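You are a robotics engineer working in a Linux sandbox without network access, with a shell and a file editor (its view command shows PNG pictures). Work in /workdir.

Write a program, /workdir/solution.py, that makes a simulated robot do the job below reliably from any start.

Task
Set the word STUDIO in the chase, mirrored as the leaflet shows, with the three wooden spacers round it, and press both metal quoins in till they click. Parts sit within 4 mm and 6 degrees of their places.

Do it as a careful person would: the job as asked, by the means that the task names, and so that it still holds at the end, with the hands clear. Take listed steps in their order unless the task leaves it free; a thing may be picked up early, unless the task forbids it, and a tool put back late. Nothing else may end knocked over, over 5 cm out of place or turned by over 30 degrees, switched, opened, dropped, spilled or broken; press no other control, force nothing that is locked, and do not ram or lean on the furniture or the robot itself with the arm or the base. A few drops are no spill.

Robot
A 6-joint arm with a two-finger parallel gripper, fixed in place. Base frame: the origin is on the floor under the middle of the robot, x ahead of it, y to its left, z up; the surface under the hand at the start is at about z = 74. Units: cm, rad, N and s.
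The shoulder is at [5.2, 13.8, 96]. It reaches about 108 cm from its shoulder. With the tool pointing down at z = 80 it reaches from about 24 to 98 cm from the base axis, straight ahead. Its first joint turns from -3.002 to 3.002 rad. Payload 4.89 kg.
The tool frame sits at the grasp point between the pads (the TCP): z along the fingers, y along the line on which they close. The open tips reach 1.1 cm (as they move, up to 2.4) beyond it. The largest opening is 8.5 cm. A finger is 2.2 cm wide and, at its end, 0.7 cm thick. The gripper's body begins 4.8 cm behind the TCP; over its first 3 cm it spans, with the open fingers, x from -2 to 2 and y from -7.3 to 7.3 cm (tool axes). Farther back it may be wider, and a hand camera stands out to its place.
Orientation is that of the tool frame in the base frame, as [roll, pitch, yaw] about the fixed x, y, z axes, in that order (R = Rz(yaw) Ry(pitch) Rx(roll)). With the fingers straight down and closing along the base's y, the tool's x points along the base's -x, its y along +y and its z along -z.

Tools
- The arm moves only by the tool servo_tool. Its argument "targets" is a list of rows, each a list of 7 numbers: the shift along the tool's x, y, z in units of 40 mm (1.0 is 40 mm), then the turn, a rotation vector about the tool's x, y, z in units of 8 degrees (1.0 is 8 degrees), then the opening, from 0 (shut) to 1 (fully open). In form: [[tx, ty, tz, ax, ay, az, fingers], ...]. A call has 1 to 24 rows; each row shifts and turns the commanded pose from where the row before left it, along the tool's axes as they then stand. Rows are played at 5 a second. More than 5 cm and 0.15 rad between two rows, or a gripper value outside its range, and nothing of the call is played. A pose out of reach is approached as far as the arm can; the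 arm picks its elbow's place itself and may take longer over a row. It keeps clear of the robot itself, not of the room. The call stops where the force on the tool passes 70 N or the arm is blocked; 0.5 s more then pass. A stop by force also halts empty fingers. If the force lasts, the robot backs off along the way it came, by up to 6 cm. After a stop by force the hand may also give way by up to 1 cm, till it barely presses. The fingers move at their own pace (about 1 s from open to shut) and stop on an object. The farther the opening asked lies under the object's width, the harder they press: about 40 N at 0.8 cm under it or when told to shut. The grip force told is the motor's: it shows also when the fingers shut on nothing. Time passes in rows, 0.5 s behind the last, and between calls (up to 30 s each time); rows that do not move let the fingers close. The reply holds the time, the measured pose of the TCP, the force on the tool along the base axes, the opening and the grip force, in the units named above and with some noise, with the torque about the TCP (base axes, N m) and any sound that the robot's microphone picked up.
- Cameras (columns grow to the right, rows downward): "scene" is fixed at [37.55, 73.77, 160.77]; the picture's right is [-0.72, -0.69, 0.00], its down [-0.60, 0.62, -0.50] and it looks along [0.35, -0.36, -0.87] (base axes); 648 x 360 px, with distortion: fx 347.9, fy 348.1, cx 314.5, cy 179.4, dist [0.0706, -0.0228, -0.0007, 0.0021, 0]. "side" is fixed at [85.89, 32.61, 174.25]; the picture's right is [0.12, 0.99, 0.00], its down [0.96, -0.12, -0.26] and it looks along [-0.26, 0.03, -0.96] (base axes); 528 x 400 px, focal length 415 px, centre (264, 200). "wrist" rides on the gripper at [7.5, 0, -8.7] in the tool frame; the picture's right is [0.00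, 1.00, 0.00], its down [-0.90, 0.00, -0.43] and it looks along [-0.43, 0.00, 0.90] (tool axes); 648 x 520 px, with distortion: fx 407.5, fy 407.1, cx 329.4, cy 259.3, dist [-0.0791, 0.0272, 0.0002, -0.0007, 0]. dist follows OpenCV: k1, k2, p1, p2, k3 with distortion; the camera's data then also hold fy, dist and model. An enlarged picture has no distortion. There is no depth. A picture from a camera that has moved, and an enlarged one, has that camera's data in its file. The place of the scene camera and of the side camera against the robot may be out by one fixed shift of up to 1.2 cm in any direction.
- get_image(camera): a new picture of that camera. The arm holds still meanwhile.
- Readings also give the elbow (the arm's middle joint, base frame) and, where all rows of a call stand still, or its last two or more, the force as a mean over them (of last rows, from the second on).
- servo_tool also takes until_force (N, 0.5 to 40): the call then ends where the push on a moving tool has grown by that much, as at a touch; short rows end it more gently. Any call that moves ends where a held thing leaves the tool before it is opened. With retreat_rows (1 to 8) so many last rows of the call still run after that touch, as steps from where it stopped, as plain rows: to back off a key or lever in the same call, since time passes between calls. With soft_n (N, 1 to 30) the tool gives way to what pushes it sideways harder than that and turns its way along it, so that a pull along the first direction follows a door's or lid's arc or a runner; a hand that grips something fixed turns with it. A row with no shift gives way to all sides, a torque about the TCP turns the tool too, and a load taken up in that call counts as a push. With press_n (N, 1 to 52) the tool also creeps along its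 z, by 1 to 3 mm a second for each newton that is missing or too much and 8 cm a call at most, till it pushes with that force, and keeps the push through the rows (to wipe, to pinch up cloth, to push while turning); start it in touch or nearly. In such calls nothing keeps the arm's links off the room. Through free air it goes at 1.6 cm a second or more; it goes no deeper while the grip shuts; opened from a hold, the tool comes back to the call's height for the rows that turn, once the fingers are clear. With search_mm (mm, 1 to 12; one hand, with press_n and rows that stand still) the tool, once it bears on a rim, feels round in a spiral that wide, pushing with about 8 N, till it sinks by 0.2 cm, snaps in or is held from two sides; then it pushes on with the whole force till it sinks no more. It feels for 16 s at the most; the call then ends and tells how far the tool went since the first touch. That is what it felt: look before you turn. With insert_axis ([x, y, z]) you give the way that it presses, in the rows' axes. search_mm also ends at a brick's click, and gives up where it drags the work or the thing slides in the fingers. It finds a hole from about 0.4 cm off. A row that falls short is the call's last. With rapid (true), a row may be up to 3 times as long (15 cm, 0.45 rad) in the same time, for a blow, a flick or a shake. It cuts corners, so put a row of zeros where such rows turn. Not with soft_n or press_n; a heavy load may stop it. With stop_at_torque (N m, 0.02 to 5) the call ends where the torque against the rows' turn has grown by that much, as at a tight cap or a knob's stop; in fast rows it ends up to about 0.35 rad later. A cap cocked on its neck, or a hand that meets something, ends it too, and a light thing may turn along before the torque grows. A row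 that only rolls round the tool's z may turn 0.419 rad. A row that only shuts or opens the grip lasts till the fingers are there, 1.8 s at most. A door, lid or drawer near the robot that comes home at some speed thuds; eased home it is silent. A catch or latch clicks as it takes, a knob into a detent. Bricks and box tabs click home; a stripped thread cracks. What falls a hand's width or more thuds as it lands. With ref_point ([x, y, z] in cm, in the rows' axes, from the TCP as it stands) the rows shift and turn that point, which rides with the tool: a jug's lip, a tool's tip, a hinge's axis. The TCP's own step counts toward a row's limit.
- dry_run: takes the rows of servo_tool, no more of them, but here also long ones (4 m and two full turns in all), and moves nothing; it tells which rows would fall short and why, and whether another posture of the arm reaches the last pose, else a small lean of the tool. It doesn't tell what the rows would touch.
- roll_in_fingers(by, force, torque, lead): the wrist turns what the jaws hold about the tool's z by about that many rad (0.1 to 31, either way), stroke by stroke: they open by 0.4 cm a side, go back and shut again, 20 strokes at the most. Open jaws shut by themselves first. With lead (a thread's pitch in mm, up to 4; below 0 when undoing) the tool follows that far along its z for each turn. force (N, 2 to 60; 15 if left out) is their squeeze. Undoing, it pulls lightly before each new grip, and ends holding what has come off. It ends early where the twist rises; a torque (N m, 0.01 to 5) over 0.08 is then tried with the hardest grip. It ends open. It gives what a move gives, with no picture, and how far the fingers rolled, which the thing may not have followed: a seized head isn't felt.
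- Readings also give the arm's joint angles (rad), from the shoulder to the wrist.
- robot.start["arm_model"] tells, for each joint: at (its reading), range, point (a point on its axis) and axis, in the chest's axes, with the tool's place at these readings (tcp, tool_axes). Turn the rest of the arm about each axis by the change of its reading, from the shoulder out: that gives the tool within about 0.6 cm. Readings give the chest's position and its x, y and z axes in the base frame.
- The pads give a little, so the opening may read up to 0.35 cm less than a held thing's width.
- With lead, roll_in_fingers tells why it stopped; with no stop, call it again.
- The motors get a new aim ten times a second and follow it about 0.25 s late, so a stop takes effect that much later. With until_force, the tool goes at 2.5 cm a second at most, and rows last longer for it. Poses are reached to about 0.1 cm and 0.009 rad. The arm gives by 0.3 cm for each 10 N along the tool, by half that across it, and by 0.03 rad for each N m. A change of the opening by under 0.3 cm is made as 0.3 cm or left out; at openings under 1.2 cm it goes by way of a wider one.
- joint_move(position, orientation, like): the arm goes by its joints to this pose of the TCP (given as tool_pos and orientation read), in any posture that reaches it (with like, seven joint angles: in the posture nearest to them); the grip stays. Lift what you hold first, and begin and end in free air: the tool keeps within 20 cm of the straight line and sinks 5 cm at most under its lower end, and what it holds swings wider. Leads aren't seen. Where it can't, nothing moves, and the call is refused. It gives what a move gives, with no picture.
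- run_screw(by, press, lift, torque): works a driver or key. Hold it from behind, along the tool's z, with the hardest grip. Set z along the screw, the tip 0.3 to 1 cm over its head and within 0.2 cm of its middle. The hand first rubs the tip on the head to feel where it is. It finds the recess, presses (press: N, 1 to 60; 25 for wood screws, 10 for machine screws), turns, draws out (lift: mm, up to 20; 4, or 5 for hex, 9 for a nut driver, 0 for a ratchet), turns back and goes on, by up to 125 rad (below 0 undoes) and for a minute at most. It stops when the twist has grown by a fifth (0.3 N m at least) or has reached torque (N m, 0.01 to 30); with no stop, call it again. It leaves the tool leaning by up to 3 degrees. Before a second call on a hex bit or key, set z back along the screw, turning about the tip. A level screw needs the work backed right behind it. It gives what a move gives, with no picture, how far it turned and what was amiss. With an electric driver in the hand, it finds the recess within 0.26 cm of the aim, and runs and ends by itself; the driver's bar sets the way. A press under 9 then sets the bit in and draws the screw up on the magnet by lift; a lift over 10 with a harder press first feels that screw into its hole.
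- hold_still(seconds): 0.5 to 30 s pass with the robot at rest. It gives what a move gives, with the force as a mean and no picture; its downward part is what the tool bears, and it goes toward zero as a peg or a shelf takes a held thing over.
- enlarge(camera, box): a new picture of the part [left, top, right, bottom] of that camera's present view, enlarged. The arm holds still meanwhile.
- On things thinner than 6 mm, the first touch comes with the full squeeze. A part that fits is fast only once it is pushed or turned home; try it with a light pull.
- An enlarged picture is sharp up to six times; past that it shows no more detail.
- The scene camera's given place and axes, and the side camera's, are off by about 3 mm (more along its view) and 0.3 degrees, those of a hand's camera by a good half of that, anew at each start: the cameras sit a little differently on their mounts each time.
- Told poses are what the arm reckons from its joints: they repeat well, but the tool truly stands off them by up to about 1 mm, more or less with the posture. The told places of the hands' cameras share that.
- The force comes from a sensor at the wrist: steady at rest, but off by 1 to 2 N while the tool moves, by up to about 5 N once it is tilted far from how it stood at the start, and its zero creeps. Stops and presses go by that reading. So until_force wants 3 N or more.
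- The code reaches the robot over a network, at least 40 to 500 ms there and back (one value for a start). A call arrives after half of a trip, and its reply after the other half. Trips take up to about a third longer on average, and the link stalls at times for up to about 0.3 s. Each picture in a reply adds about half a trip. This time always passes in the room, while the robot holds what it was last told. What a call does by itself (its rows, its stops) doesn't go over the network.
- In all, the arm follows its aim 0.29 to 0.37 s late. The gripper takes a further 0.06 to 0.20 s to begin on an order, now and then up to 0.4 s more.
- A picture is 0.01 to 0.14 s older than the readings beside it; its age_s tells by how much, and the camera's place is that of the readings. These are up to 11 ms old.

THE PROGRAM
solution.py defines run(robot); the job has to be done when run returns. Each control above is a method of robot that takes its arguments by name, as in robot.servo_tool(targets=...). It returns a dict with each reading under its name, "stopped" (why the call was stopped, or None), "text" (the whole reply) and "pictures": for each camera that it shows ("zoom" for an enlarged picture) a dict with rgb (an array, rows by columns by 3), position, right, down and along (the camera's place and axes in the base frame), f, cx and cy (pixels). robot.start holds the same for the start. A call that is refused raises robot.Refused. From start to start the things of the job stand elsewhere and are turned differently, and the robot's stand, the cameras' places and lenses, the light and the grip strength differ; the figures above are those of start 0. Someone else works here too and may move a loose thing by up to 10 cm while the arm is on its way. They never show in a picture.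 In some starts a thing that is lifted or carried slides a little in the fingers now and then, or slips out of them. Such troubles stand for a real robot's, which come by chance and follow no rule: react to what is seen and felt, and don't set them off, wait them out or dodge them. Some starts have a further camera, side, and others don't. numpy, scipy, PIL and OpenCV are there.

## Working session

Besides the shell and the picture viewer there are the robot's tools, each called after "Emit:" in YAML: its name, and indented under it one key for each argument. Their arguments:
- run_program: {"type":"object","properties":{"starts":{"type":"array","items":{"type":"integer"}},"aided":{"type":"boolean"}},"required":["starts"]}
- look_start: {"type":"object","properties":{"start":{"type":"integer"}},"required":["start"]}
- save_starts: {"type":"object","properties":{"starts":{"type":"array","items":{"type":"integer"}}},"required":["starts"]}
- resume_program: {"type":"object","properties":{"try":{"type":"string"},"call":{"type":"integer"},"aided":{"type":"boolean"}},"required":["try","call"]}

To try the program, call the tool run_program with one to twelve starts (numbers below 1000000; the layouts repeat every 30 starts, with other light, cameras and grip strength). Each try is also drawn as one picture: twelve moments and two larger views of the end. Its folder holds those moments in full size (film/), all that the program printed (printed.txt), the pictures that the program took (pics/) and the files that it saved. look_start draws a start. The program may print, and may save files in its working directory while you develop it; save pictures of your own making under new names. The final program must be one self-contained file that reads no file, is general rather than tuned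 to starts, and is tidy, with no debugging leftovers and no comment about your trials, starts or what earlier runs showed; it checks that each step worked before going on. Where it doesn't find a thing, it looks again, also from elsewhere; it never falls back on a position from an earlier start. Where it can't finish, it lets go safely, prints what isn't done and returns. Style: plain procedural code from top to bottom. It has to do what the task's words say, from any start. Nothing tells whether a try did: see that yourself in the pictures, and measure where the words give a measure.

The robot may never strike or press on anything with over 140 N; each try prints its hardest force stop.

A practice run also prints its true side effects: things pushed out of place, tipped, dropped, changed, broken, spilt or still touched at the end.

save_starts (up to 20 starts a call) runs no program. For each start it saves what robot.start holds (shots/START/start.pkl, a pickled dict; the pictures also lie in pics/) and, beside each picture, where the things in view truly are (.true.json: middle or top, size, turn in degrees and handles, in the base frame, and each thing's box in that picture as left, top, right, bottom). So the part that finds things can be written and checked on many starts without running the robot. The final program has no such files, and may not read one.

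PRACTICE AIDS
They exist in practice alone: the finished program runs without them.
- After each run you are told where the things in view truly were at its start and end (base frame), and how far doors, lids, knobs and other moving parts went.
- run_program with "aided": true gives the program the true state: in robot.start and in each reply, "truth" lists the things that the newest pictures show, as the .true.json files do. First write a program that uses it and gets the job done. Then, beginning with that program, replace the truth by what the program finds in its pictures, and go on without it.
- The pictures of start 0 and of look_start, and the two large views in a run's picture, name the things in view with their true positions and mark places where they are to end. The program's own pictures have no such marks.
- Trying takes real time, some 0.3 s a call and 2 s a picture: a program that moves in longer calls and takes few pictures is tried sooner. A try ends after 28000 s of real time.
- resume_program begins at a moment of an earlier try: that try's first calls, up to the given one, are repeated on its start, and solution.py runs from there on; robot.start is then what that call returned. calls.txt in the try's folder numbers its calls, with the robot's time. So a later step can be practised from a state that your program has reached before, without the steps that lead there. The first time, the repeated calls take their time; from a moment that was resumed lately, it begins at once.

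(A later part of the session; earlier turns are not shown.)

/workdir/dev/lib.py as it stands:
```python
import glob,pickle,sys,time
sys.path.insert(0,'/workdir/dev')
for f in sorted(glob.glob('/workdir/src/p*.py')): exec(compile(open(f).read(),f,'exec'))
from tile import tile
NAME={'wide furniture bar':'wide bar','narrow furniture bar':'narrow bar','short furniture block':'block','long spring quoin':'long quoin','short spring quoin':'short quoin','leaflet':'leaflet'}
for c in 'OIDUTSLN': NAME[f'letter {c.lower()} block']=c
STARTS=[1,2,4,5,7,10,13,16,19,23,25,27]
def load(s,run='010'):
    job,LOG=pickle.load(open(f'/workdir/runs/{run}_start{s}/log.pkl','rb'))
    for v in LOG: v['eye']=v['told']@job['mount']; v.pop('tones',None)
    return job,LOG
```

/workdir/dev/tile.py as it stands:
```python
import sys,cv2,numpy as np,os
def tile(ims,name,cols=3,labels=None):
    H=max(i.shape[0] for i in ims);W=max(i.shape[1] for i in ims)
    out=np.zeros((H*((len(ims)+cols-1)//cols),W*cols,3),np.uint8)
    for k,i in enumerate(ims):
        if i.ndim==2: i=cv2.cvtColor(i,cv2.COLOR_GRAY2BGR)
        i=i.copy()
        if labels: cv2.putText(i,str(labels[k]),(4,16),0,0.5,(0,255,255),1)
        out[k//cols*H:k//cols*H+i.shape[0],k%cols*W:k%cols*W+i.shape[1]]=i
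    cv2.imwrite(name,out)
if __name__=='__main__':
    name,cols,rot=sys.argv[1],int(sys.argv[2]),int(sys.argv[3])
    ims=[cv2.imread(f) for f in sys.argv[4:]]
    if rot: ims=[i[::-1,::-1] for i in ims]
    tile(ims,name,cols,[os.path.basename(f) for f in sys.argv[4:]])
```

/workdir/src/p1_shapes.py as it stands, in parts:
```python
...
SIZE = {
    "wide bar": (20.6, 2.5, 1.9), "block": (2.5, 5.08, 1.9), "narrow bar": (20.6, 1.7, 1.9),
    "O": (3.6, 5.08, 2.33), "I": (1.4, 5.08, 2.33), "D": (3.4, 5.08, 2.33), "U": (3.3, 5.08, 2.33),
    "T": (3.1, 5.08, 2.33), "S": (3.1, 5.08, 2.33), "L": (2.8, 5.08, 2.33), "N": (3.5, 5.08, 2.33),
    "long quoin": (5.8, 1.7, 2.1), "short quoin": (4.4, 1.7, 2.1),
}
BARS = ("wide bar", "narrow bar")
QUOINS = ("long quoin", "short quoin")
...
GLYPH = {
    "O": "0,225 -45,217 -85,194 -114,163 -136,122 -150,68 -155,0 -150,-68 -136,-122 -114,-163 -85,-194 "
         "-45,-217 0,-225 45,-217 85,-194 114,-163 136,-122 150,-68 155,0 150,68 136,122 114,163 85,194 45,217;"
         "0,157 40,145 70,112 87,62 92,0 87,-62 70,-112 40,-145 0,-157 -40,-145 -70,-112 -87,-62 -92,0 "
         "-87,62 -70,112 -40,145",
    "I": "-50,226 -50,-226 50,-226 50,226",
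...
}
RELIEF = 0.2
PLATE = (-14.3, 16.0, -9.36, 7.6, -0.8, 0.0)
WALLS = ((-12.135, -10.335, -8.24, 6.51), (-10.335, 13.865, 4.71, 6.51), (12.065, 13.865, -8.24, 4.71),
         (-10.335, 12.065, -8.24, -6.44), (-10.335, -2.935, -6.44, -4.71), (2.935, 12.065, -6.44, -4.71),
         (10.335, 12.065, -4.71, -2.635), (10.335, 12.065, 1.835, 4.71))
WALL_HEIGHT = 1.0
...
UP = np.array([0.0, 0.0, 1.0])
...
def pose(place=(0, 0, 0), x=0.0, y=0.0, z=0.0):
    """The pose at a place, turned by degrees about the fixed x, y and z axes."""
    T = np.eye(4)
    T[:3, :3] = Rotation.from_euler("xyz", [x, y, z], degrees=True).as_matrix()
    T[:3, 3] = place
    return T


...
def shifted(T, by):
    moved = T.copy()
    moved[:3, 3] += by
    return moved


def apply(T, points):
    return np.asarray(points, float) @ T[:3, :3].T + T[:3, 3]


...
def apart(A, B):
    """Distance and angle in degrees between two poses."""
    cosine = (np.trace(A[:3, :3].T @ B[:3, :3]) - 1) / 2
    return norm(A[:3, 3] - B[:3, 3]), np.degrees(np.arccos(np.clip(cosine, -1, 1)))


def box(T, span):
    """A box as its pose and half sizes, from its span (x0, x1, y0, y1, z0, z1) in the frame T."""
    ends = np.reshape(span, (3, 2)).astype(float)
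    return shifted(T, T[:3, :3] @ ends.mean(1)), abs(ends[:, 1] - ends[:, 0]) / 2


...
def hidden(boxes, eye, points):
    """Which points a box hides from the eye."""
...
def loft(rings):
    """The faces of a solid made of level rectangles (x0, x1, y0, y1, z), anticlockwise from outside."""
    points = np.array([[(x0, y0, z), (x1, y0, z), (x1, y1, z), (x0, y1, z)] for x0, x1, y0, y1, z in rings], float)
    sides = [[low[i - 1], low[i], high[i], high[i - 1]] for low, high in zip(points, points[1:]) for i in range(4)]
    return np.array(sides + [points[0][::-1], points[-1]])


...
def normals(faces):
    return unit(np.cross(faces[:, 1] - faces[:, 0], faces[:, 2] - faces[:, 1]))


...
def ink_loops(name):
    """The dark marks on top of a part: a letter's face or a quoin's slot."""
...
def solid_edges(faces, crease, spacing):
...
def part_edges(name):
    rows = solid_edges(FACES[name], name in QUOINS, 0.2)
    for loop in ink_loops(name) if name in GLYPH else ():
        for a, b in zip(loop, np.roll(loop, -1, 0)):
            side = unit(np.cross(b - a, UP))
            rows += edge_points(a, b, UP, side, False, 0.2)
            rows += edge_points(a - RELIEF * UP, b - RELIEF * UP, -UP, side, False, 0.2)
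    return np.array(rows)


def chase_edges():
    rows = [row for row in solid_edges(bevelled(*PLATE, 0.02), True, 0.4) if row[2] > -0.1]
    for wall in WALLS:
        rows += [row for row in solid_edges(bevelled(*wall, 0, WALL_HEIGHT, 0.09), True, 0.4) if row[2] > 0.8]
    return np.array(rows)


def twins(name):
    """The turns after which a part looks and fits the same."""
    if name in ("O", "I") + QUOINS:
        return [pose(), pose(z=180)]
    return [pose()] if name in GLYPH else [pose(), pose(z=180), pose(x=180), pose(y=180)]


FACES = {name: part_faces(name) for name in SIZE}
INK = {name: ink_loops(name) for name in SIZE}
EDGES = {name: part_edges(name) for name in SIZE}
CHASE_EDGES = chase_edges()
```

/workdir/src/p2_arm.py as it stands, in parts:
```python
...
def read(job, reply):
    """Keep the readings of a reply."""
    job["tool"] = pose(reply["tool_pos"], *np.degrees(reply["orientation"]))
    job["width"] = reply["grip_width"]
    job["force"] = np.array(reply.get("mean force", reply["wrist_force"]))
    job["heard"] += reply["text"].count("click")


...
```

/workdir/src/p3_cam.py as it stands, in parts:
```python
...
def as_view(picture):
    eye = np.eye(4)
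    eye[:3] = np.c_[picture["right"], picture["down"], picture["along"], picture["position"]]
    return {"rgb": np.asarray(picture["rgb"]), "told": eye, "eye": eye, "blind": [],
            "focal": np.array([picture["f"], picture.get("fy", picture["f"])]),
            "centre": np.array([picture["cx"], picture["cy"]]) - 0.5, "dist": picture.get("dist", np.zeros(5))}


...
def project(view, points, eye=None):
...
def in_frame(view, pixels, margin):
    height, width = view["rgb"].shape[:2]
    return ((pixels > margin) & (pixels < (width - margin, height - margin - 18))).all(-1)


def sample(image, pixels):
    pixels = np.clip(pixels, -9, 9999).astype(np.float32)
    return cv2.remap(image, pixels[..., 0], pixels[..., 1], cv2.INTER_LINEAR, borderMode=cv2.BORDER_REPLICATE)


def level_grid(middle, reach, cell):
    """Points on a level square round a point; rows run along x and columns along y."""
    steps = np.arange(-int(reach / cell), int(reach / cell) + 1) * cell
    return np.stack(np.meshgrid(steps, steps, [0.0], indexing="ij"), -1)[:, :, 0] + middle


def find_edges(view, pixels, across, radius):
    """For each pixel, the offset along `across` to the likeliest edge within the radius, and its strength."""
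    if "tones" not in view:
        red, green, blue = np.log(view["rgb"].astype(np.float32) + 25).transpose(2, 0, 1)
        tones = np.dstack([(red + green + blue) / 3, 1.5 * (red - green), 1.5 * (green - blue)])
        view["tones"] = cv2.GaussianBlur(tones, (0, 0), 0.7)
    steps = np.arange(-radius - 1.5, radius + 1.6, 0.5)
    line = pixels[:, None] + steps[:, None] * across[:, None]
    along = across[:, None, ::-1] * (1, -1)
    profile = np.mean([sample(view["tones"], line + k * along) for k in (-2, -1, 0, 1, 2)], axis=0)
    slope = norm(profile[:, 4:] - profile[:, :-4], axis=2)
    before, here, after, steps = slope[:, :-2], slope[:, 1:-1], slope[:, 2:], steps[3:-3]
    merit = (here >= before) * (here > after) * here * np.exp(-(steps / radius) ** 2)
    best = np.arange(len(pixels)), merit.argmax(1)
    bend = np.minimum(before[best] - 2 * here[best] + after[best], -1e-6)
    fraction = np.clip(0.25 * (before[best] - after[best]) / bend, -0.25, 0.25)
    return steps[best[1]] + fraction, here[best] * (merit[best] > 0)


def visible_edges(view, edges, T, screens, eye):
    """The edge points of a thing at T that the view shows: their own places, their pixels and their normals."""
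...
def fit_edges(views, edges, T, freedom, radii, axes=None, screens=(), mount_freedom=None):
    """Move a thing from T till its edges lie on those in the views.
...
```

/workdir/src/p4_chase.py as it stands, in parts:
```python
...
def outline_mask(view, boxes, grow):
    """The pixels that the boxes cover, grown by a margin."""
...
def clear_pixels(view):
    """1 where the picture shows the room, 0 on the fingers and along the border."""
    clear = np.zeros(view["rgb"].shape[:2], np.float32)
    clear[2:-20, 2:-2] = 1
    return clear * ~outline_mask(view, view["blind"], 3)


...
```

View /workdir/v/a.png

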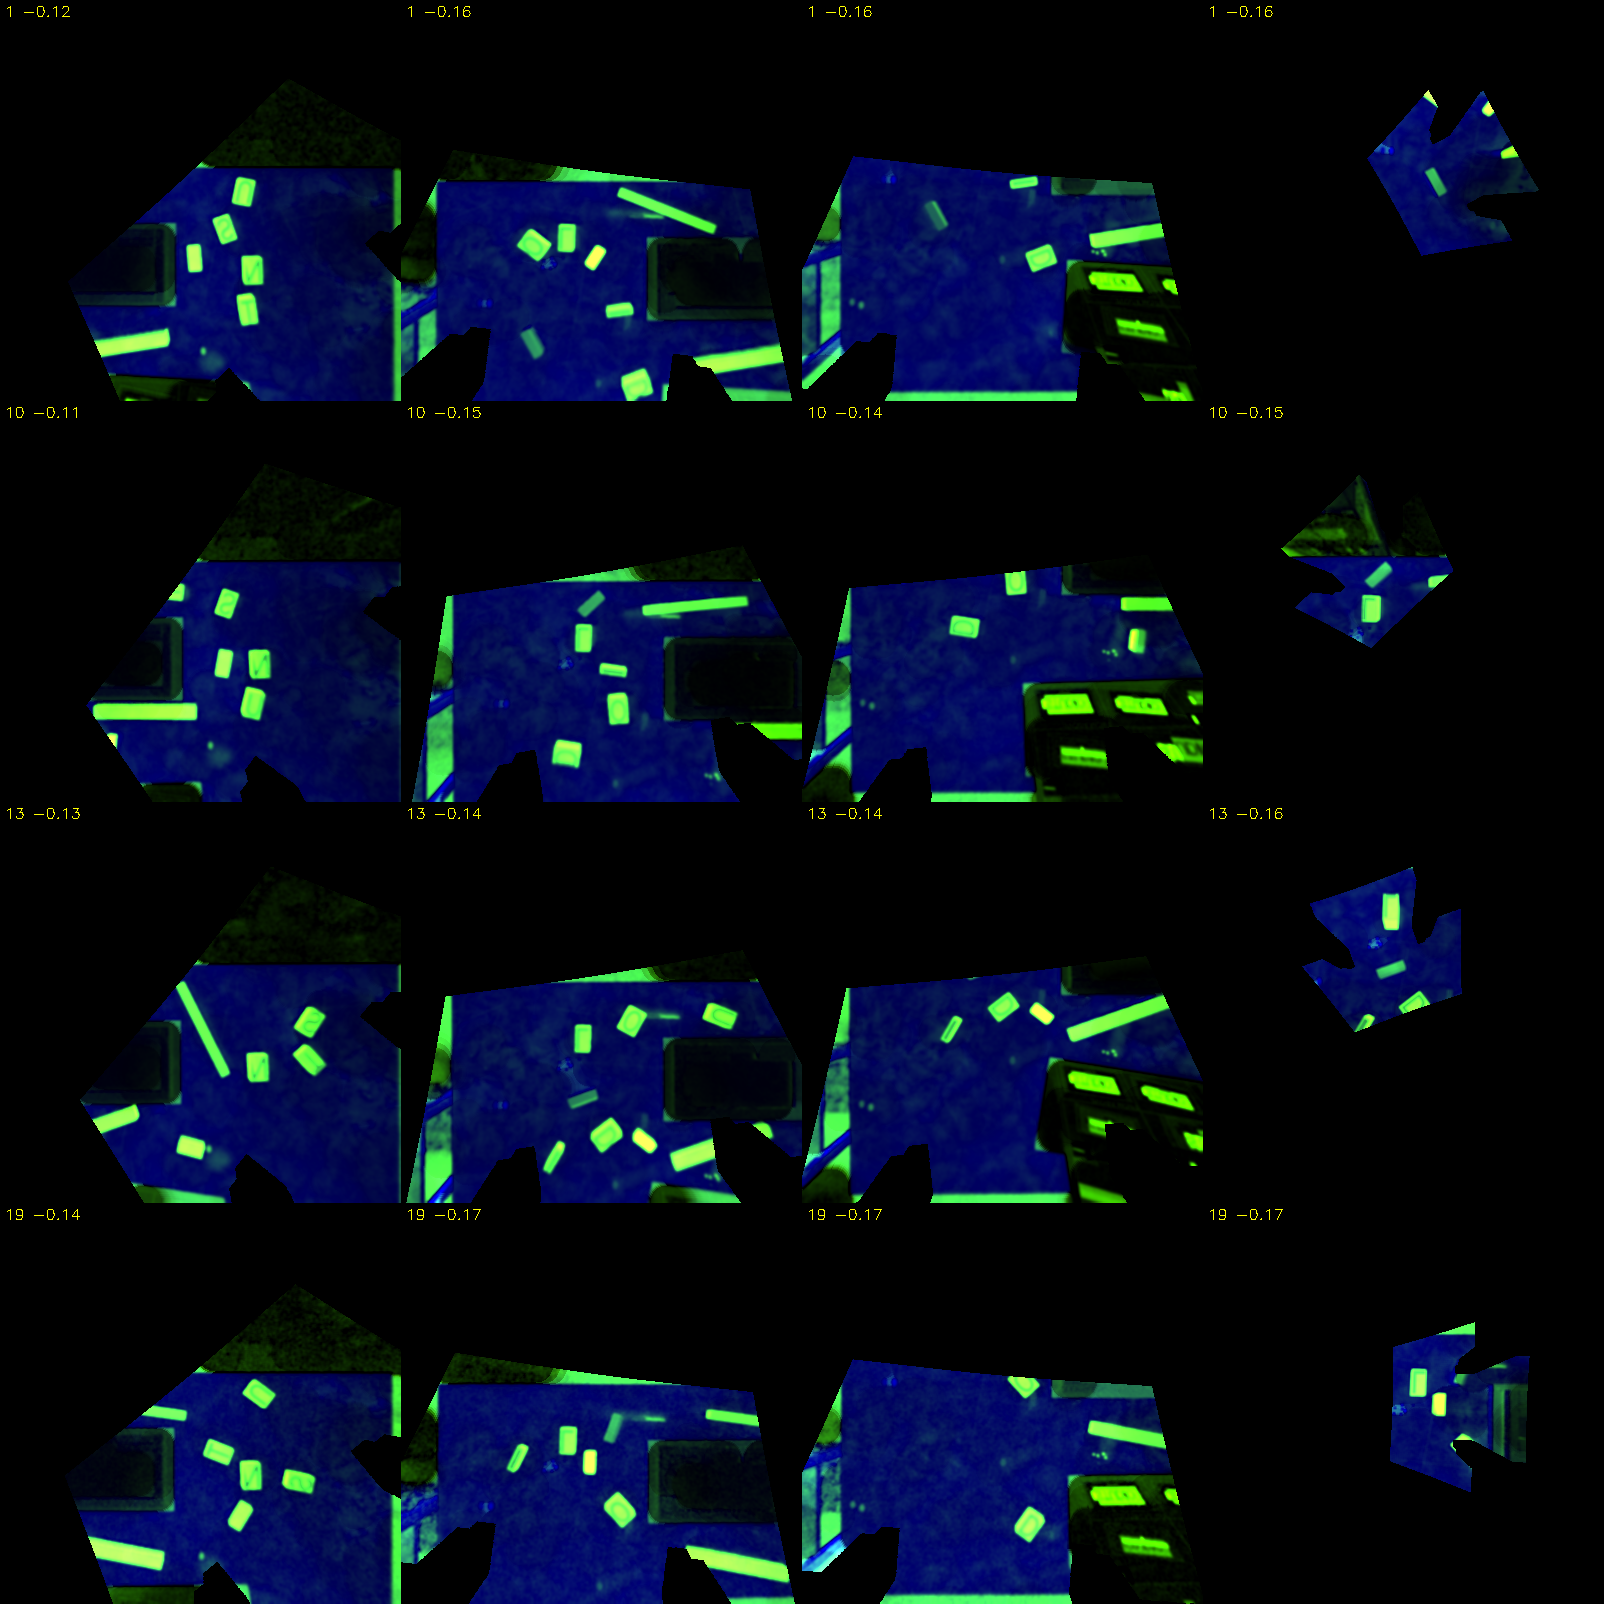

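```bash
cd /workdir/dev && cat > t12.py <<'E'
from lib import *
ims=[];lab=[]
E=np.array(solid_edges(loft([(-21,21,0,29.7,-0.05),(-21,21,0,29.7,0)]),False,1.0))
for s in STARTS:
    job,LOG=load(s)
    V=[v for v in LOG if v['tag'] in('chase','survey')]
    t=V[-1]['truth']['leaflet']
    T=pose((*t['centre'][:2],74),z=t['yaw'])@pose((0,-9.65,0.1),x=62)
    F,sup,_=fit_edges(V,E,T,(1,1,1,.05,.05,.05),(12,8,6,4,3,2))
    D=inv(pose((*t['centre'][:2],74),z=t['yaw']))@F
    print(s,t['centre'],t['size'],t['yaw'],D[:3,3].round(2),Rotation.from_matrix(D[:3,:3]).as_euler('xyz',True).round(1),round(sup,2),(inv(job['chase'])@F)[:2,3].round(1))
E
python3 t12.py
```

```text
1 [95.1, 28.0, 87.3] [42.0, 19.3, 26.5] -93.0 [-0.11 -9.7   0.5 ] [60.1  0.  -0.4] 0.82 [-8.6 22.5]
2 [100.7, 23.7, 87.3] [42.0, 19.3, 26.5] -89.0 [-0.11 -9.53  0.69] [60.3 -0.  -0.1] 0.88 [11.5 23.1]
4 [102.1, 37.8, 87.3] [42.0, 19.3, 26.5] -89.0 [-0.02 -9.33  0.07] [62.   0.8  0.3] 0.72 [-7.7 24.7]
5 [102.5, 22.2, 87.3] [42.0, 19.3, 26.5] -92.0 [ 0.06 -9.6   0.51] [60.6 -0.   0.5] 0.85 [ 7.5 24.9]
7 [107.2, 31.3, 87.3] [42.0, 19.3, 26.5] -90.0 [ 0.01 -9.63  0.53] [60.4  0.3 -0.2] 0.79 [-1.4 24.6]
10 [93.1, 32.3, 87.3] [42.0, 19.3, 26.5] -88.0 [-0.2  -9.75  0.56] [60.1  0.1 -0.3] 0.87 [ 3.  25.4]
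13 [96.5, 35.9, 87.3] [42.0, 19.3, 26.5] -99.0 [-0.11 -9.64  0.69] [60.1  0.3 -0.1] 0.69 [-2.4 24. ]
16 [96.7, 25.3, 87.3] [42.0, 19.3, 26.5] -96.0 [ 0.05 -9.64  0.5 ] [60.3 -0.1  0.2] 0.88 [-6.2 24.1]
19 [101.1, 28.8, 87.3] [42.0, 19.3, 26.5] -89.0 [ 0.11 -9.72  0.63] [59.6 -0.4 -0.1] 0.7 [-8.6 23.4]
23 [81.6, 36.6, 87.3] [42.0, 19.3, 26.5] -87.0 [-0.05 -9.65  0.33] [61.4  0.3  0. ] 0.68 [ 3.9 14. ]
25 [87.5, 22.0, 87.3] [42.0, 19.3, 26.5] -95.0 [-0.01 -9.59  0.58] [60.2 -0.   0.2] 0.78 [ 2.2 24.9]
27 [103.0, 29.3, 87.3] [42.0, 19.3, 26.5] -86.0 [-0.02 -9.56  0.64] [60.2  0.2  0.2] 0.83 [ 1.4 25.4]
```

```bash
cd /workdir/dev && cat >> lib.py <<'E'
def true_pose(job,n,t):
    """rough pose from truth (quoins: on a side, sign unknown)"""
    c=np.array(t['centre']); 
    if n in QUOINS:
        return pose((*c[:2],job['table']+0.85),z=t['yaw']+(90 if n=='short quoin' else 0))@pose(x=90)
    return pose((*c[:2],job['table']+SIZE[n][2]/2),z=t['yaw'])
E
cat > t13.py <<'E'
from lib import *
import collections
A=collections.defaultdict(list)
for s in STARTS:
    job,LOG=load(s)
    def chroma(v):
        L=np.log(cv2.GaussianBlur(v['rgb'].astype(np.float32),(0,0),0.8)+10); return np.dstack([L.mean(2),L[...,0]-L[...,1],L[...,1]-L[...,2]])
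    v=LOG[0]
    bed=apply(job['chase'],level_grid(np.zeros(3),4,0.5))
    white=np.median(sample(chroma(v),project(v,bed)).reshape(-1,3),0)
    for v in LOG:
        C=chroma(v)-white; ok=clear_pixels(v)
        for tn,t in v['truth'].items():
            n=NAME[tn]
            if n=='leaflet': continue
            T=true_pose(job,n,t)
            sz=np.array(SIZE[n])/2
            g=np.stack(np.meshgrid(np.linspace(-.85,.85,15),np.linspace(-.9,.9,21)),-1).reshape(-1,2)
            P=np.c_[g[:,0]*sz[0],np.full(len(g),sz[1]),g[:,1]*sz[2]*.8] if n in QUOINS else np.c_[g*sz[:2],np.full(len(g),sz[2])]
            px=project(v,apply(T,P))[None]
            if sample(ok,px).min()<1: continue
            c=sample(C,px)[0]
            if n in GLYPH:
                d=np.array([[cv2.pointPolygonTest(l[:,:2].astype(np.float32),tuple(p[:2]),True) for l in INK[n]] for p in P]); ink=(d>0).sum(1)%2==1; far=abs(d).min(1)>0.15
                if (~ink&far).sum()>5:
                    A['ink'].append(np.median(c[ink&far],0)); A['wood'].append(np.median(c[~ink&far],0)); A['diff'].append(A['wood'][-1]-A['ink'][-1])
            else: A[n].append(np.median(c,0))
for n,l in A.items():
    l=np.array(l); l=np.c_[l,l[:,1]+l[:,2],np.degrees(np.arctan2(l[:,2],l[:,1]))]; print(n,len(l)); print(np.percentile(l,[0,2,50,98,100],axis=0).T.round(2))
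E
python3 t13.py
```

```text
wide bar 46
[[-0.5  -0.49 -0.34 -0.17 -0.15]
 [ 0.18  0.18  0.25  0.3   0.3 ]
 [ 0.12  0.13  0.18  0.24  0.24]
 [ 0.3   0.31  0.43  0.53  0.53]
 [28.4  29.26 36.44 38.83 39.73]]
block 48
[[-5.100e-01 -4.900e-01 -3.100e-01 -3.000e-02  1.500e-01]
 [ 4.000e-02  1.200e-01  2.400e-01  3.300e-01  3.400e-01]
 [ 2.000e-02  7.000e-02  1.800e-01  2.700e-01  2.800e-01]
 [ 6.000e-02  1.900e-01  4.300e-01  6.000e-01  6.000e-01]
 [ 2.980e+01  3.091e+01  3.658e+01  4.062e+01  4.119e+01]]
ink 282
[[-1.210e+00 -1.030e+00 -6.600e-01 -2.100e-01 -1.200e-01]
 [ 1.000e-02  3.000e-02  6.000e-02  1.000e-01  1.400e-01]
 [-1.000e-02 -0.000e+00  3.000e-02  9.000e-02  1.500e-01]
 [ 1.000e-02  3.000e-02  8.000e-02  1.800e-01  2.800e-01]
 [-2.664e+01 -6.280e+00  2.696e+01  4.560e+01  4.802e+01]]
wood 282
[[-3.900e-01 -2.200e-01 -2.000e-02  1.800e-01  2.200e-01]
 [ 6.000e-02  8.000e-02  1.400e-01  2.000e-01  2.100e-01]
 [ 1.000e-01  1.400e-01  2.500e-01  3.300e-01  3.400e-01]
 [ 1.600e-01  2.300e-01  3.800e-01  5.100e-01  5.600e-01]
 [ 5.263e+01  5.485e+01  6.090e+01  6.434e+01  7.392e+01]]
diff 282
[[1.000e-01 2.600e-01 6.400e-01 9.100e-01 9.700e-01]
 [1.000e-02 3.000e-02 8.000e-02 1.300e-01 1.500e-01]
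 [6.000e-02 1.200e-01 2.100e-01 3.100e-01 3.400e-01]
 [9.000e-02 1.700e-01 2.900e-01 4.300e-01 4.900e-01]
 [5.750e+01 5.920e+01 6.961e+01 7.790e+01 8.468e+01]]
short quoin 71
[[-7.900e-01 -7.600e-01 -2.800e-01  3.300e-01  3.900e-01]
 [-3.000e-02 -1.000e-02  1.700e-01  2.400e-01  2.500e-01]
 [ 8.000e-02  1.300e-01  6.600e-01  7.300e-01  7.400e-01]
 [ 5.000e-02  1.300e-01  8.400e-01  9.700e-01  9.800e-01]
 [ 7.024e+01  7.127e+01  7.578e+01  9.313e+01  1.111e+02]]
long quoin 65
[[-5.4000e-01 -5.1000e-01  2.0000e-02  4.3000e-01  4.9000e-01]
 [-2.0000e-02 -2.0000e-02  1.0000e-02  5.0000e-02  5.0000e-02]
 [-4.0000e-02 -4.0000e-02  1.0000e-02  5.0000e-02  5.0000e-02]
 [-5.0000e-02 -4.0000e-02  1.0000e-02  1.0000e-01  1.0000e-01]
 [-1.5426e+02 -1.4213e+02  4.1980e+01  1.6501e+02  1.7754e+02]]
narrow bar 27
[[-4.000e-02 -3.000e-02  1.100e-01  2.100e-01  2.100e-01]
 [ 5.000e-02  5.000e-02  7.000e-02  1.000e-01  1.100e-01]
 [ 8.000e-02  1.000e-01  1.600e-01  2.000e-01  2.100e-01]
 [ 1.300e-01  1.500e-01  2.400e-01  3.100e-01  3.200e-01]
 [ 6.017e+01  6.086e+01  6.522e+01  6.664e+01  6.675e+01]]
```

```bash
cd /workdir && python3 - <<'E'
import re
p='src/p1_shapes.py'; s=open(p).read()
s=s.replace('''RELIEF = 0.2
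''','''RELIEF = 0.2
# colours as log(red / green) and log(green / blue), with the chase's bed as white
TINT = {"wide bar": (0.25, 0.18), "block": (0.25, 0.18), "narrow bar": (0.075, 0.16), "ink": (0.055, 0.03),
        "long quoin": (0.01, 0.01), "short quoin": (0.125, 0.5), **dict.fromkeys(GLYPH, (0.14, 0.25))}
''')
s=s.replace('''def twins(name):''','''def part_skin(name):
    """Points all over a part: place, normal and tint."""
    rows = []
    for face, normal in zip(FACES[name], normals(FACES[name])):
        one, two = face[1] - face[0], face[3] - face[0]
        shares = [np.linspace(0.15, norm(side) - 0.15, int(norm(side) / 0.3)) / norm(side) for side in (one, two)]
        for a, b in itertools.product(*shares):
            point = face[0] + a * one + b * two
            loops = INK[name] if name in GLYPH and normal[2] > 0.9 else ()
            depths = [cv2.pointPolygonTest(loop[:, :2].astype(np.float32), point[:2].tolist(), True) for loop in loops]
            inked = sum(depth > 0 for depth in depths) % 2
            if all(abs(depth) > 0.08 for depth in depths):
                rows.append(np.r_[point + inked * RELIEF * UP, normal, TINT["ink" if inked else name]])
    return np.array(rows)


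def twins(name):''')
s=s.replace('''    for loop in ink_loops(name) if name in GLYPH else ():''','''    for loop in INK[name] if name in GLYPH else ():''')
s=s.replace('''CHASE_EDGES = chase_edges()
''','''SKIN = {name: part_skin(name) for name in SIZE}
CHASE_EDGES = chase_edges()
# the turns that bring each face of a part to the top
RESTS = [pose(), pose(x=90), pose(x=-90), pose(x=180), pose(y=90), pose(y=-90)]
# the leaflet's sheet, in a frame on the table under the middle of its front edge
SHEET = pose((0, 0, 0.55), x=60.2)
SHEET_SPAN = (-21, 21, 0, 29.7)
SHEET_EDGES = np.array(solid_edges(apply(SHEET, loft([SHEET_SPAN + (-0.05,), SHEET_SPAN + (0,)])), False, 1.0))
''')
open(p,'w').write(s)
p='src/p3_cam.py'; s=open(p).read()
s=s.replace('''    return {"rgb": np.asarray(picture["rgb"]), "told": eye, "eye": eye, "blind": [],
''','''    return {"rgb": np.asarray(picture["rgb"]), "told": eye, "eye": eye, "blind": [],
''')
s=s.replace('''def find_edges(view, pixels, across, radius):
    """For each pixel, the offset along `across` to the likeliest edge within the radius, and its strength."""
    if "tones" not in view:
        red, green, blue = np.log(view["rgb"].astype(np.float32) + 25).transpose(2, 0, 1)
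        tones = np.dstack([(red + green + blue) / 3, 1.5 * (red - green), 1.5 * (green - blue)])
        view["tones"] = cv2.GaussianBlur(tones, (0, 0), 0.7)
''','''def develop(view):
    """Add the pictures that edges and colours are read from."""
    red, green, blue = np.log(view["rgb"].astype(np.float32) + 25).transpose(2, 0, 1)
    tones = np.dstack([(red + green + blue) / 3, 1.5 * (red - green), 1.5 * (green - blue)])
    view["tones"] = cv2.GaussianBlur(tones, (0, 0), 0.7)
    view["tint"] = -np.diff(np.log(cv2.GaussianBlur(view["rgb"].astype(np.float32), (0, 0), 0.8) + 10), axis=2)
    return view


def find_edges(view, pixels, across, radius):
    """For each pixel, the offset along `across` to the likeliest edge within the radius, and its strength."""
''')
open(p,'w').write(s)
E
cat > src/p5_find.py <<'E'
# ---------------------------------------------------------------- finding the leaflet and the parts

def leaflet_boxes(job):
    if "leaflet" not in job:
        return []
    return [box(job["leaflet"] @ SHEET, SHEET_SPAN + (-5, 0)), box(job["leaflet"], (-21, 21, 10, 19.5, 0, 18))]


def spot_leaflet(job, views):
    """The leaflet's pose, from where a sheet of its size covers the most paper, and how well its edges show."""
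    ahead = (job["chase"][:3, 3] + 15 * job["chase"][:3, 1]) * (1, 1, 0) + job["table"] * UP
    places = level_grid(ahead, 45, 2.0).reshape(-1, 1, 3)
    inner = [(x, y, 0) for x in np.linspace(-19, 19, 7) for y in np.linspace(2, 27.7, 4)]
    outer = [(x, y, 0) for x in (-23, 23) for y in (2, 9, 16, 23)] + [(x, -1, 2) for x in np.linspace(-19, 19, 8)]
    points = apply(SHEET, inner + outer)
    signs = np.r_[np.ones(len(inner)), -np.ones(len(outer))]
    papers = []
    for view in views:
        neutral = (view["tint"] - job["white"]).sum(2) > -0.06
        light = view["tones"][..., 0] > np.median(view["tones"][..., 0][~neutral]) - 0.2
        shown = clear_pixels(view) * ~outline_mask(view, [box(job["chase"], PLATE)], 4)
        papers.append(cv2.blur((((neutral & light) - 0.4) * shown).astype(np.float32), (7, 7)) * clear_pixels(view))
    best = (-np.inf, None)
    for turn in range(-48, 49, 6):
        T = job["chase"] @ pose(z=turn)
        cloud = places + points @ T[:3, :3].T
        match = sum(sample(paper, project(view, cloud)) for view, paper in zip(views, papers)) @ signs
        if match.max() > best[0]:
            best = (match.max(), shifted(T, places[match.argmax(), 0] - T[:3, 3]))
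    return fit_edges(views, SHEET_EDGES, best[1], (2, 2, 0, 0, 0, 0.1), (16, 12, 8, 6, 4, 3))[:2]


def warm_patches(job, view, covers):
    """The middles of the patches of a part's size that are warmer in colour than the table and not covered."""
    cell, eye = 0.2, view["eye"]
    grid = level_grid(np.r_[eye[:2, 3], job["table"] + 1.4], 1.3 * (eye[2, 3] - job["table"]) + 6, cell)
    pixels = project(view, grid)
    warmth = cv2.blur(sample((view["tint"] - job["white"]).sum(2), pixels), (3, 3))
    shown = sample(clear_pixels(view) * ~outline_mask(view, covers + leaflet_boxes(job), 3), pixels) > 0.9
    on_chase = sample(outline_mask(view, [box(job["chase"], PLATE)], 3).astype(np.float32), pixels) > 0.1
    ground = (warmth < -0.04) | on_chase
    disc = cv2.getStructuringElement(cv2.MORPH_ELLIPSE, (5, 5))
    middles = []
    for mask in (warmth > 0.16, (warmth > -0.06) & ~on_chase):
        mask = cv2.morphologyEx((mask & shown).astype(np.uint8), cv2.MORPH_CLOSE, disc)
        count, labels, stats, _ = cv2.connectedComponentsWithStats(cv2.morphologyEx(mask, cv2.MORPH_OPEN, disc))
        for label in range(1, count):
            if not 3 < stats[label, cv2.CC_STAT_AREA] * cell ** 2 < 110:
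                continue
            patch = labels == label
            rim = (cv2.dilate(patch.astype(np.uint8), np.ones((11, 11), np.uint8)) > 0) & ~patch
            middle = grid[patch].mean(0)
            if (ground & shown)[rim].mean() > 0.45 and all(norm(middle - other) > 1 for other in middles):
                middles.append(middle)
    return middles


def edge_field(view):
    """For each pixel, the direction of its edge as a complex number with twice the angle, fading with contrast."""
    if "field" not in view:
        slope = cv2.Sobel(view["tones"], -1, 1, 0) + 1j * cv2.Sobel(view["tones"], -1, 0, 1)
        field = (slope ** 2).sum(2) / ((abs(slope) ** 2).sum(2) + 0.15 ** 2) * clear_pixels(view)
        view["field"] = np.dstack([field.real, field.imag]).astype(np.float32)
    return view["field"]


def rough_poses(view, seed, guesses, floor):
    """For each part and rest among the guesses, the match, name and pose that suit the edges round a seed best."""
    eye, middle = view["eye"], project(view, seed)
    scale = view["focal"][0] / norm(seed - eye[:3, 3])
    field = cv2.GaussianBlur(edge_field(view), (0, 0), 0.09 * scale)
    field = sample(field, level_grid(np.zeros(3), 100, 1)[..., :2] * 0.16 * scale + middle) @ (1, 1j)
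    shifts = level_grid(np.zeros(3), 9, 1)[..., :2].reshape(-1, 2).astype(int)
    to_table = inv(project(view, seed + np.eye(3)[:2]) - middle) * 0.16 * scale
    found = []
    for name, rest in guesses:
        place = np.r_[seed[:2], floor + abs(rest[2, :3]) @ SIZE[name] / 2]
        fits = []
        for turn in range(0, 180, 2) if name in BARS else range(0, 360, 6):
            T = pose(place, z=turn) @ rest
            _, pixels, across = visible_edges(dict(view, blind=[]), EDGES[name][::2], T, [], eye)
            cells = ((pixels - middle) / (0.16 * scale)).round().clip(-90, 90).astype(int) + 100
            values = field.ravel()[(shifts @ (201, 1))[:, None] + cells @ (201, 1)]
            match = (values @ (across @ (1, -1j)) ** 2).real / (len(cells) + 8)
            fits.append((match.max(), name, shifted(T, np.r_[shifts[match.argmax()] @ to_table, 0])))
        best = int(np.argmax([fit[0] for fit in fits]))
        found += [fits[best]] + ([] if name in BARS else [fits[best - len(fits) // 2]])
    return found


def colour_match(job, view, name, T, screens=()):
    """The share of a part's upper face that has its colours in the view, and the share that the view shows."""
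    skin = SKIN[name][SKIN[name][:, 3:6] @ T[2, :3] > 0.6]
    points = apply(T, skin[:, :3])
    pixels = project(view, points)
    seen = in_frame(view, pixels, 2) & ~hidden(view["blind"] + list(screens), view["eye"][:3, 3], points)
    if seen.sum() < 5:
        return 0.0, 0.0
    tint, own = sample(view["tint"], pixels[None, seen])[0] - job["white"], skin[seen, 6:]
    depth = np.clip((tint * own).sum(1) / (own * own).sum(1), 0.45, 2.0)
    return float(np.exp(-(norm(tint - depth[:, None] * own, axis=1) / 0.06) ** 2).mean()), float(seen.mean())


def identify(job, view, seed, guesses, floor):
    """The likeliest parts at a seed as score, name and pose, best first."""
    scale = view["focal"][0] / norm(seed - view["eye"][:3, 3])
    results = []
    for _, name, T in sorted(rough_poses(view, seed, guesses, floor), key=lambda fit: -fit[0])[:7]:
        T, support, _ = fit_edges([view], EDGES[name], T, (0.5, 0.5, 0, 0, 0, 0.1), (1 + 0.22 * scale, 3, 2))
        colour, shown = colour_match(job, view, name, T)
        results.append((support * colour, name, T, support, colour, shown))
    return sorted(results, key=lambda fit: -fit[0])


E
cd dev; cat >> lib.py <<'E'
def prep(job,LOG):
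    for v in LOG: develop(v)
    bed=apply(job['chase'],level_grid(np.zeros(3),4,0.5))
    job['white']=np.median(sample(LOG[0]['tint'],project(LOG[0],bed)),(0,1))
def yaw(T): return np.degrees(np.arctan2(T[1,0],T[0,0]))
E
cat > t14.py <<'E'
from lib import *
G=[(n,RESTS[1] if n in QUOINS else RESTS[0]) for n in SIZE]
for s in map(int,sys.argv[1:]):
    job,LOG=load(s); prep(job,LOG)
    V=[v for v in LOG if v['tag'] in('chase','survey')]
    t0=time.time(); job['leaflet'],sup=spot_leaflet(job,V); t=V[-1]['truth']['leaflet']
    print(s,'leaflet',np.round(apart(job['leaflet'],pose((*t['centre'][:2],74),z=t['yaw'])@pose((0,-9.65,0))),1),round(sup,2),round(time.time()-t0,1))
    for k,v in enumerate(V):
        t0=time.time(); S=warm_patches(job,v,[]); t1=time.time()
        for p in S:
            R=identify(job,v,p,G,job['table'])
            tn,t=min(V[-1]['truth'].items(),key=lambda k:norm(k[1]['centre'][:2]-p[:2])); n=NAME[tn]
            d=norm(t['centre'][:2]-p[:2]); e=np.round(apart(R[0][2],true_pose(job,n,t)),1) if n!='leaflet' else ''
            print(' ',k,n,round(d,1),e,'|',' '.join(f"{r[1]} {r[0]:.2f}" for r in R[:3]),np.round(R[0][3:],2))
        print('  time',round(t1-t0,2),round(time.time()-t1,1))
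E
python3 t14.py 1 10
```

```text
1 leaflet [1.4 0.4] 0.57 0.6
  0 U 0.8 [0.1 1.5] | U 0.89 L 0.84 N 0.40 [0.92 0.96 0.57]
  0 narrow bar 5.9 [5.  0.3] | narrow bar 0.40 short quoin 0.18 short quoin 0.11 [0.61 0.64 0.66]
  0 S 0.3 [0.1 0.1] | S 0.79 S 0.75 U 0.44 [0.85 0.93 1.  ]
  0 short quoin 0.3 [1.000e-01 1.797e+02] | short quoin 0.59 short quoin 0.55 long quoin 0.02 [0.84 0.7  1.  ]
  0 block 0.1 [0.1 0.2] | block 0.94 block 0.94 I 0.07 [0.95 0.99 1.  ]
  0 N 0.6 [0.1 0.4] | N 0.81 N 0.69 U 0.51 [0.88 0.91 1.  ]
  0 T 0.4 [0.1 0.6] | T 0.84 L 0.46 U 0.34 [0.9  0.93 1.  ]
  0 wide bar 0.1 [0.1 0.2] | wide bar 0.85 long quoin 0.01 narrow bar 0.00 [0.92 0.93 1.  ]
  0 D 0.3 [0.  0.7] | D 0.71 U 0.62 U 0.61 [0.88 0.81 1.  ]
  0 L 2.4 [  1.6 178.2] | short quoin 0.19 short quoin 0.07 long quoin 0.04 [0.54 0.35 0.34]
  0 N 11.4 [  9.  107.2] | long quoin 0.04 I 0.01 I 0.01 [0.08 0.5  1.  ]
  0 I 0.2 [1.000e-01 1.797e+02] | I 0.64 I 0.64 long quoin 0.24 [0.65 0.99 1.  ]
  0 T 18.3 [17.2 70.1] | D 0.01 D 0.01 T 0.01 [0.08 0.13 1.  ]
  0 leaflet 29.5  | I 0.51 I 0.51 long quoin 0.48 [0.57 0.91 1.  ]
  time 0.1 3.9
  1 U 0.1 [0.2 0.8] | U 0.86 D 0.62 D 0.55 [0.91 0.94 1.  ]
  1 S 0.1 [0.1 0.4] | S 0.76 S 0.62 O 0.34 [0.86 0.89 1.  ]
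  1 block 0.1 [  0.2 179.9] | block 0.91 block 0.91 L 0.01 [0.97 0.93 1.  ]
  1 N 0.2 [0.1 0.2] | N 0.76 N 0.61 L 0.48 [0.85 0.9  1.  ]
  1 T 0.1 [0.1 0.8] | T 0.73 T 0.58 L 0.48 [0.88 0.82 1.  ]
  1 wide bar 3.4 [2.1 0.3] | wide bar 0.64 block 0.52 narrow bar 0.01 [0.74 0.87 0.77]
  1 leaflet 40.0  | narrow bar 0.67 long quoin 0.22 wide bar 0.18 [0.71 0.95 0.48]
  time 0.08 2.0
  2 N 0.3 [0.1 0.1] | N 0.78 N 0.64 U 0.41 [0.84 0.92 0.96]
  2 T 0.0 [0.1 0.4] | T 0.83 T 0.62 L 0.53 [0.92 0.91 1.  ]
  2 wide bar 3.7 [2.5 0.2] | wide bar 0.59 block 0.52 block 0.52 [0.69 0.86 0.78]
  time 0.07 0.8
  3 T 0.8 [0.1 0.5] | T 0.91 L 0.41 block 0.20 [0.95 0.96 0.61]
  3 wide bar 0.1 [0.1 0.5] | wide bar 0.76 block 0.54 block 0.54 [0.78 0.97 1.  ]
  3 D 0.6 [0.1 0.6] | D 0.89 O 0.62 O 0.62 [0.95 0.94 1.  ]
  3 T 13.6 [15.5 94.2] | N 0.01 D 0.01 U 0.01 [0.16 0.09 1.  ]
  3 T 17.5 [ 18.5 140.8] | long quoin 0.41 I 0.35 I 0.35 [0.46 0.89 1.  ]
  3 T 17.1 [18.4 95.7] | long quoin 0.06 narrow bar 0.05 I 0.02 [0.15 0.39 1.  ]
  time 0.06 1.7
  4 I 0.1 [1.000e-01 1.797e+02] | I 0.93 I 0.93 long quoin 0.13 [0.94 0.98 1.  ]
  4 wide bar 3.4 [2.4 0.2] | wide bar 0.67 block 0.61 block 0.61 [0.77 0.87 0.81]
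  4 D 0.1 [0.1 0.4] | D 0.81 U 0.64 U 0.63 [0.95 0.86 1.  ]
  4 long quoin 21.2 [21.4 93.6] | narrow bar 0.28 T 0.18 L 0.16 [0.58 0.48 0.69]
  4 long quoin 0.2 [0.1 0.1] | long quoin 0.51 long quoin 0.39 I 0.14 [0.82 0.63 1.  ]
  4 long quoin 27.3 [27.3 93.6] | narrow bar 0.25 N 0.10 L 0.08 [0.55 0.45 1.  ]
  4 long quoin 31.8 [ 31.1 137.5] | U 0.07 T 0.07 D 0.07 [0.32 0.23 0.75]
  4 long quoin 41.8 [ 42.3 126.5] | block 0.05 long quoin 0.00 I 0.00 [0.44 0.12 1.  ]
  4 long quoin 39.3 [38.8 78.7] | long quoin 0.04 short quoin 0.00 narrow bar 0.00 [0.57 0.07 1.  ]
  time 0.07 3.4
  5 narrow bar 0.1 [0.2 0.4] | narrow bar 0.88 short quoin 0.13 short quoin 0.09 [0.89 0.99 1.  ]
  5 L 0.3 [0.  0.2] | L 0.84 U 0.44 D 0.38 [0.89 0.95 1.  ]
  5 O 0.3 [  0.  179.9] | O 0.87 O 0.87 D 0.63 [0.93 0.94 1.  ]
  5 short quoin 0.1 [  0.  179.1] | short quoin 0.71 short quoin 0.48 long quoin 0.01 [0.87 0.82 1.  ]
  5 I 0.5 [  0.2 179.6] | I 0.72 I 0.72 N 0.14 [0.76 0.95 1.  ]
  5 D 0.2 [0.  0.7] | D 0.62 U 0.60 U 0.60 [0.89 0.7  1.  ]
  5 long quoin 21.4 [ 21.8 111.7] | I 0.25 I 0.25 T 0.07 [0.33 0.78 1.  ]
  5 long quoin 0.1 [0.1 0.3] | long quoin 0.76 I 0.35 I 0.34 [0.86 0.87 1.  ]
  5 long quoin 29.8 [ 30.  161.3] | I 0.26 I 0.26 D 0.22 [0.48 0.54 1.  ]
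  5 wide bar 0.8 [1.3 0.3] | wide bar 0.86 I 0.02 I 0.02 [0.9  0.96 0.82]
  time 0.1 3.9
10 leaflet [0.2 0.3] 0.84 0.6
  0 narrow bar 7.5 [ 8.2 90. ] | short quoin 0.10 block 0.09 block 0.09 [0.55 0.17 0.98]
  0 T 0.1 [0.2 0.1] | T 0.87 T 0.64 L 0.51 [0.92 0.95 1.  ]
  0 S 0.3 [0.2 0.9] | S 0.86 S 0.74 U 0.46 [0.91 0.95 1.  ]
  0 block 0.3 [0.2 1.5] | block 0.81 block 0.81 L 0.21 [0.91 0.89 1.  ]
  0 O 0.5 [0.1 0.7] | O 0.87 O 0.87 D 0.61 [0.9  0.97 1.  ]
  0 wide bar 0.1 [  0.2 179.9] | wide bar 0.90 I 0.11 narrow bar 0.02 [0.92 0.97 1.  ]
  0 short quoin 0.3 [1.000e-01 1.794e+02] | short quoin 0.63 short quoin 0.47 long quoin 0.02 [0.81 0.77 1.  ]
  0 I 2.1 [  1.2 174.4] | I 0.22 I 0.22 long quoin 0.12 [0.36 0.61 0.57]
  0 U 2.5 [ 1.4 98.4] | L 0.16 long quoin 0.08 block 0.04 [0.41 0.4  0.41]
  time 0.07 2.6
  1 T 1.7 [0.1 0.9] | T 0.87 T 0.47 short quoin 0.23 [0.97 0.89 0.35]
  1 S 0.1 [0.2 0. ] | S 0.88 S 0.76 D 0.39 [0.93 0.94 1.  ]
  1 block 0.1 [0.1 0.5] | block 0.87 block 0.87 U 0.03 [0.91 0.95 1.  ]
  1 N 0.4 [0.1 0.1] | N 0.77 N 0.61 L 0.44 [0.83 0.93 1.  ]
  1 U 0.3 [0.1 0.9] | U 0.84 D 0.61 D 0.56 [0.88 0.96 1.  ]
  1 wide bar 0.3 [  0.2 180. ] | wide bar 0.85 block 0.48 narrow bar 0.02 [0.87 0.97 1.  ]
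  1 N 25.0 [26.1 96.6] | D 0.01 N 0.01 L 0.01 [0.09 0.14 0.99]
  1 short quoin 2.6 [  3.1 115.8] | D 0.01 O 0.01 O 0.01 [0.25 0.06 0.74]
  time 0.07 2.2
  2 N 0.4 [0.2 0.1] | N 0.77 N 0.61 U 0.41 [0.81 0.94 1.  ]
  2 block 1.6 [1.000e-01 1.793e+02] | block 0.93 block 0.93 L 0.00 [0.99 0.94 0.33]
  2 U 0.4 [0.1 0.7] | U 0.87 D 0.65 L 0.63 [0.89 0.98 1.  ]
  2 wide bar 7.9 [ 7.8 88.7] | block 0.79 block 0.78 D 0.02 [0.81 0.97 0.91]
  time 0.07 1.1
  3 block 0.7 [0.2 0.7] | block 0.97 block 0.97 L 0.02 [0.99 0.98 0.61]
  3 U 0.5 [0.2 1. ] | U 0.87 D 0.68 D 0.61 [0.9  0.96 0.88]
  3 wide bar 0.0 [1.000e-01 1.799e+02] | wide bar 0.94 block 0.64 block 0.64 [0.96 0.98 1.  ]
  3 short quoin 0.1 [1.000e-01 1.799e+02] | short quoin 0.75 short quoin 0.53 long quoin 0.01 [0.8  0.95 1.  ]
  3 U 13.3 [ 13.9 112.4] | long quoin 0.03 I 0.02 I 0.02 [0.05 0.5  1.  ]
  3 U 15.4 [ 16.5 177.3] | long quoin 0.00 I 0.00 I 0.00 [0.   0.58 1.  ]
  time 0.08 1.7
  4 O 0.3 [0.1 1.1] | O 0.85 O 0.85 U 0.61 [0.91 0.93 0.81]
  4 wide bar 5.9 [ 6.5 90.2] | block 0.82 block 0.82 wide bar 0.33 [0.86 0.96 1.  ]
  4 D 0.5 [0.1 0.1] | D 0.78 U 0.69 U 0.68 [0.82 0.95 1.  ]
  4 short quoin 0.9 [  0.2 179.8] | short quoin 0.15 long quoin 0.07 I 0.04 [0.9  0.16 1.  ]
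  4 D 24.0 [24.6 81.1] | I 0.46 I 0.46 narrow bar 0.24 [0.54 0.85 0.32]
  4 short quoin 5.5 [ 4.2 99.7] | long quoin 0.06 long quoin 0.05 I 0.02 [0.26 0.22 1.  ]
  4 D 29.5 [28.5  9.2] | narrow bar 0.22 D 0.12 O 0.11 [0.53 0.41 1.  ]
  4 short quoin 11.8 [12.3 90.3] | N 0.03 D 0.03 N 0.03 [0.27 0.11 0.76]
  4 D 42.2 [ 41.2 100.7] | long quoin 0.15 long quoin 0.15 L 0.14 [0.28 0.53 1.  ]
  time 0.07 2.7
  5 narrow bar 0.5 [0.1 0.3] | narrow bar 0.95 wide bar 0.08 block 0.07 [0.95 1.   1.  ]
  5 L 0.4 [0.1 0.2] | L 0.80 U 0.38 D 0.33 [0.83 0.96 1.  ]
  5 I 0.6 [0.1 0.4] | I 0.76 I 0.76 long quoin 0.17 [0.8  0.96 1.  ]
  5 O 0.2 [0.1 0.6] | O 0.83 O 0.83 D 0.54 [0.91 0.91 1.  ]
  5 wide bar 3.4 [  2.1 178.8] | wide bar 0.48 block 0.34 I 0.28 [0.58 0.83 0.84]
  5 D 0.5 [0.1 0.5] | D 0.81 U 0.69 U 0.68 [0.91 0.89 1.  ]
  5 long quoin 0.0 [0.  0.2] | long quoin 0.84 long quoin 0.68 block 0.00 [0.85 0.99 1.  ]
  5 L 28.0 [28.1 92.1] | narrow bar 0.45 I 0.30 I 0.30 [0.74 0.61 0.73]
  5 D 25.7 [24.7  9.2] | narrow bar 0.23 O 0.13 O 0.13 [0.51 0.44 1.  ]
  5 D 27.1 [ 27.  119.4] | L 0.17 block 0.13 block 0.13 [0.34 0.49 0.97]
  time 0.08 3.0
```

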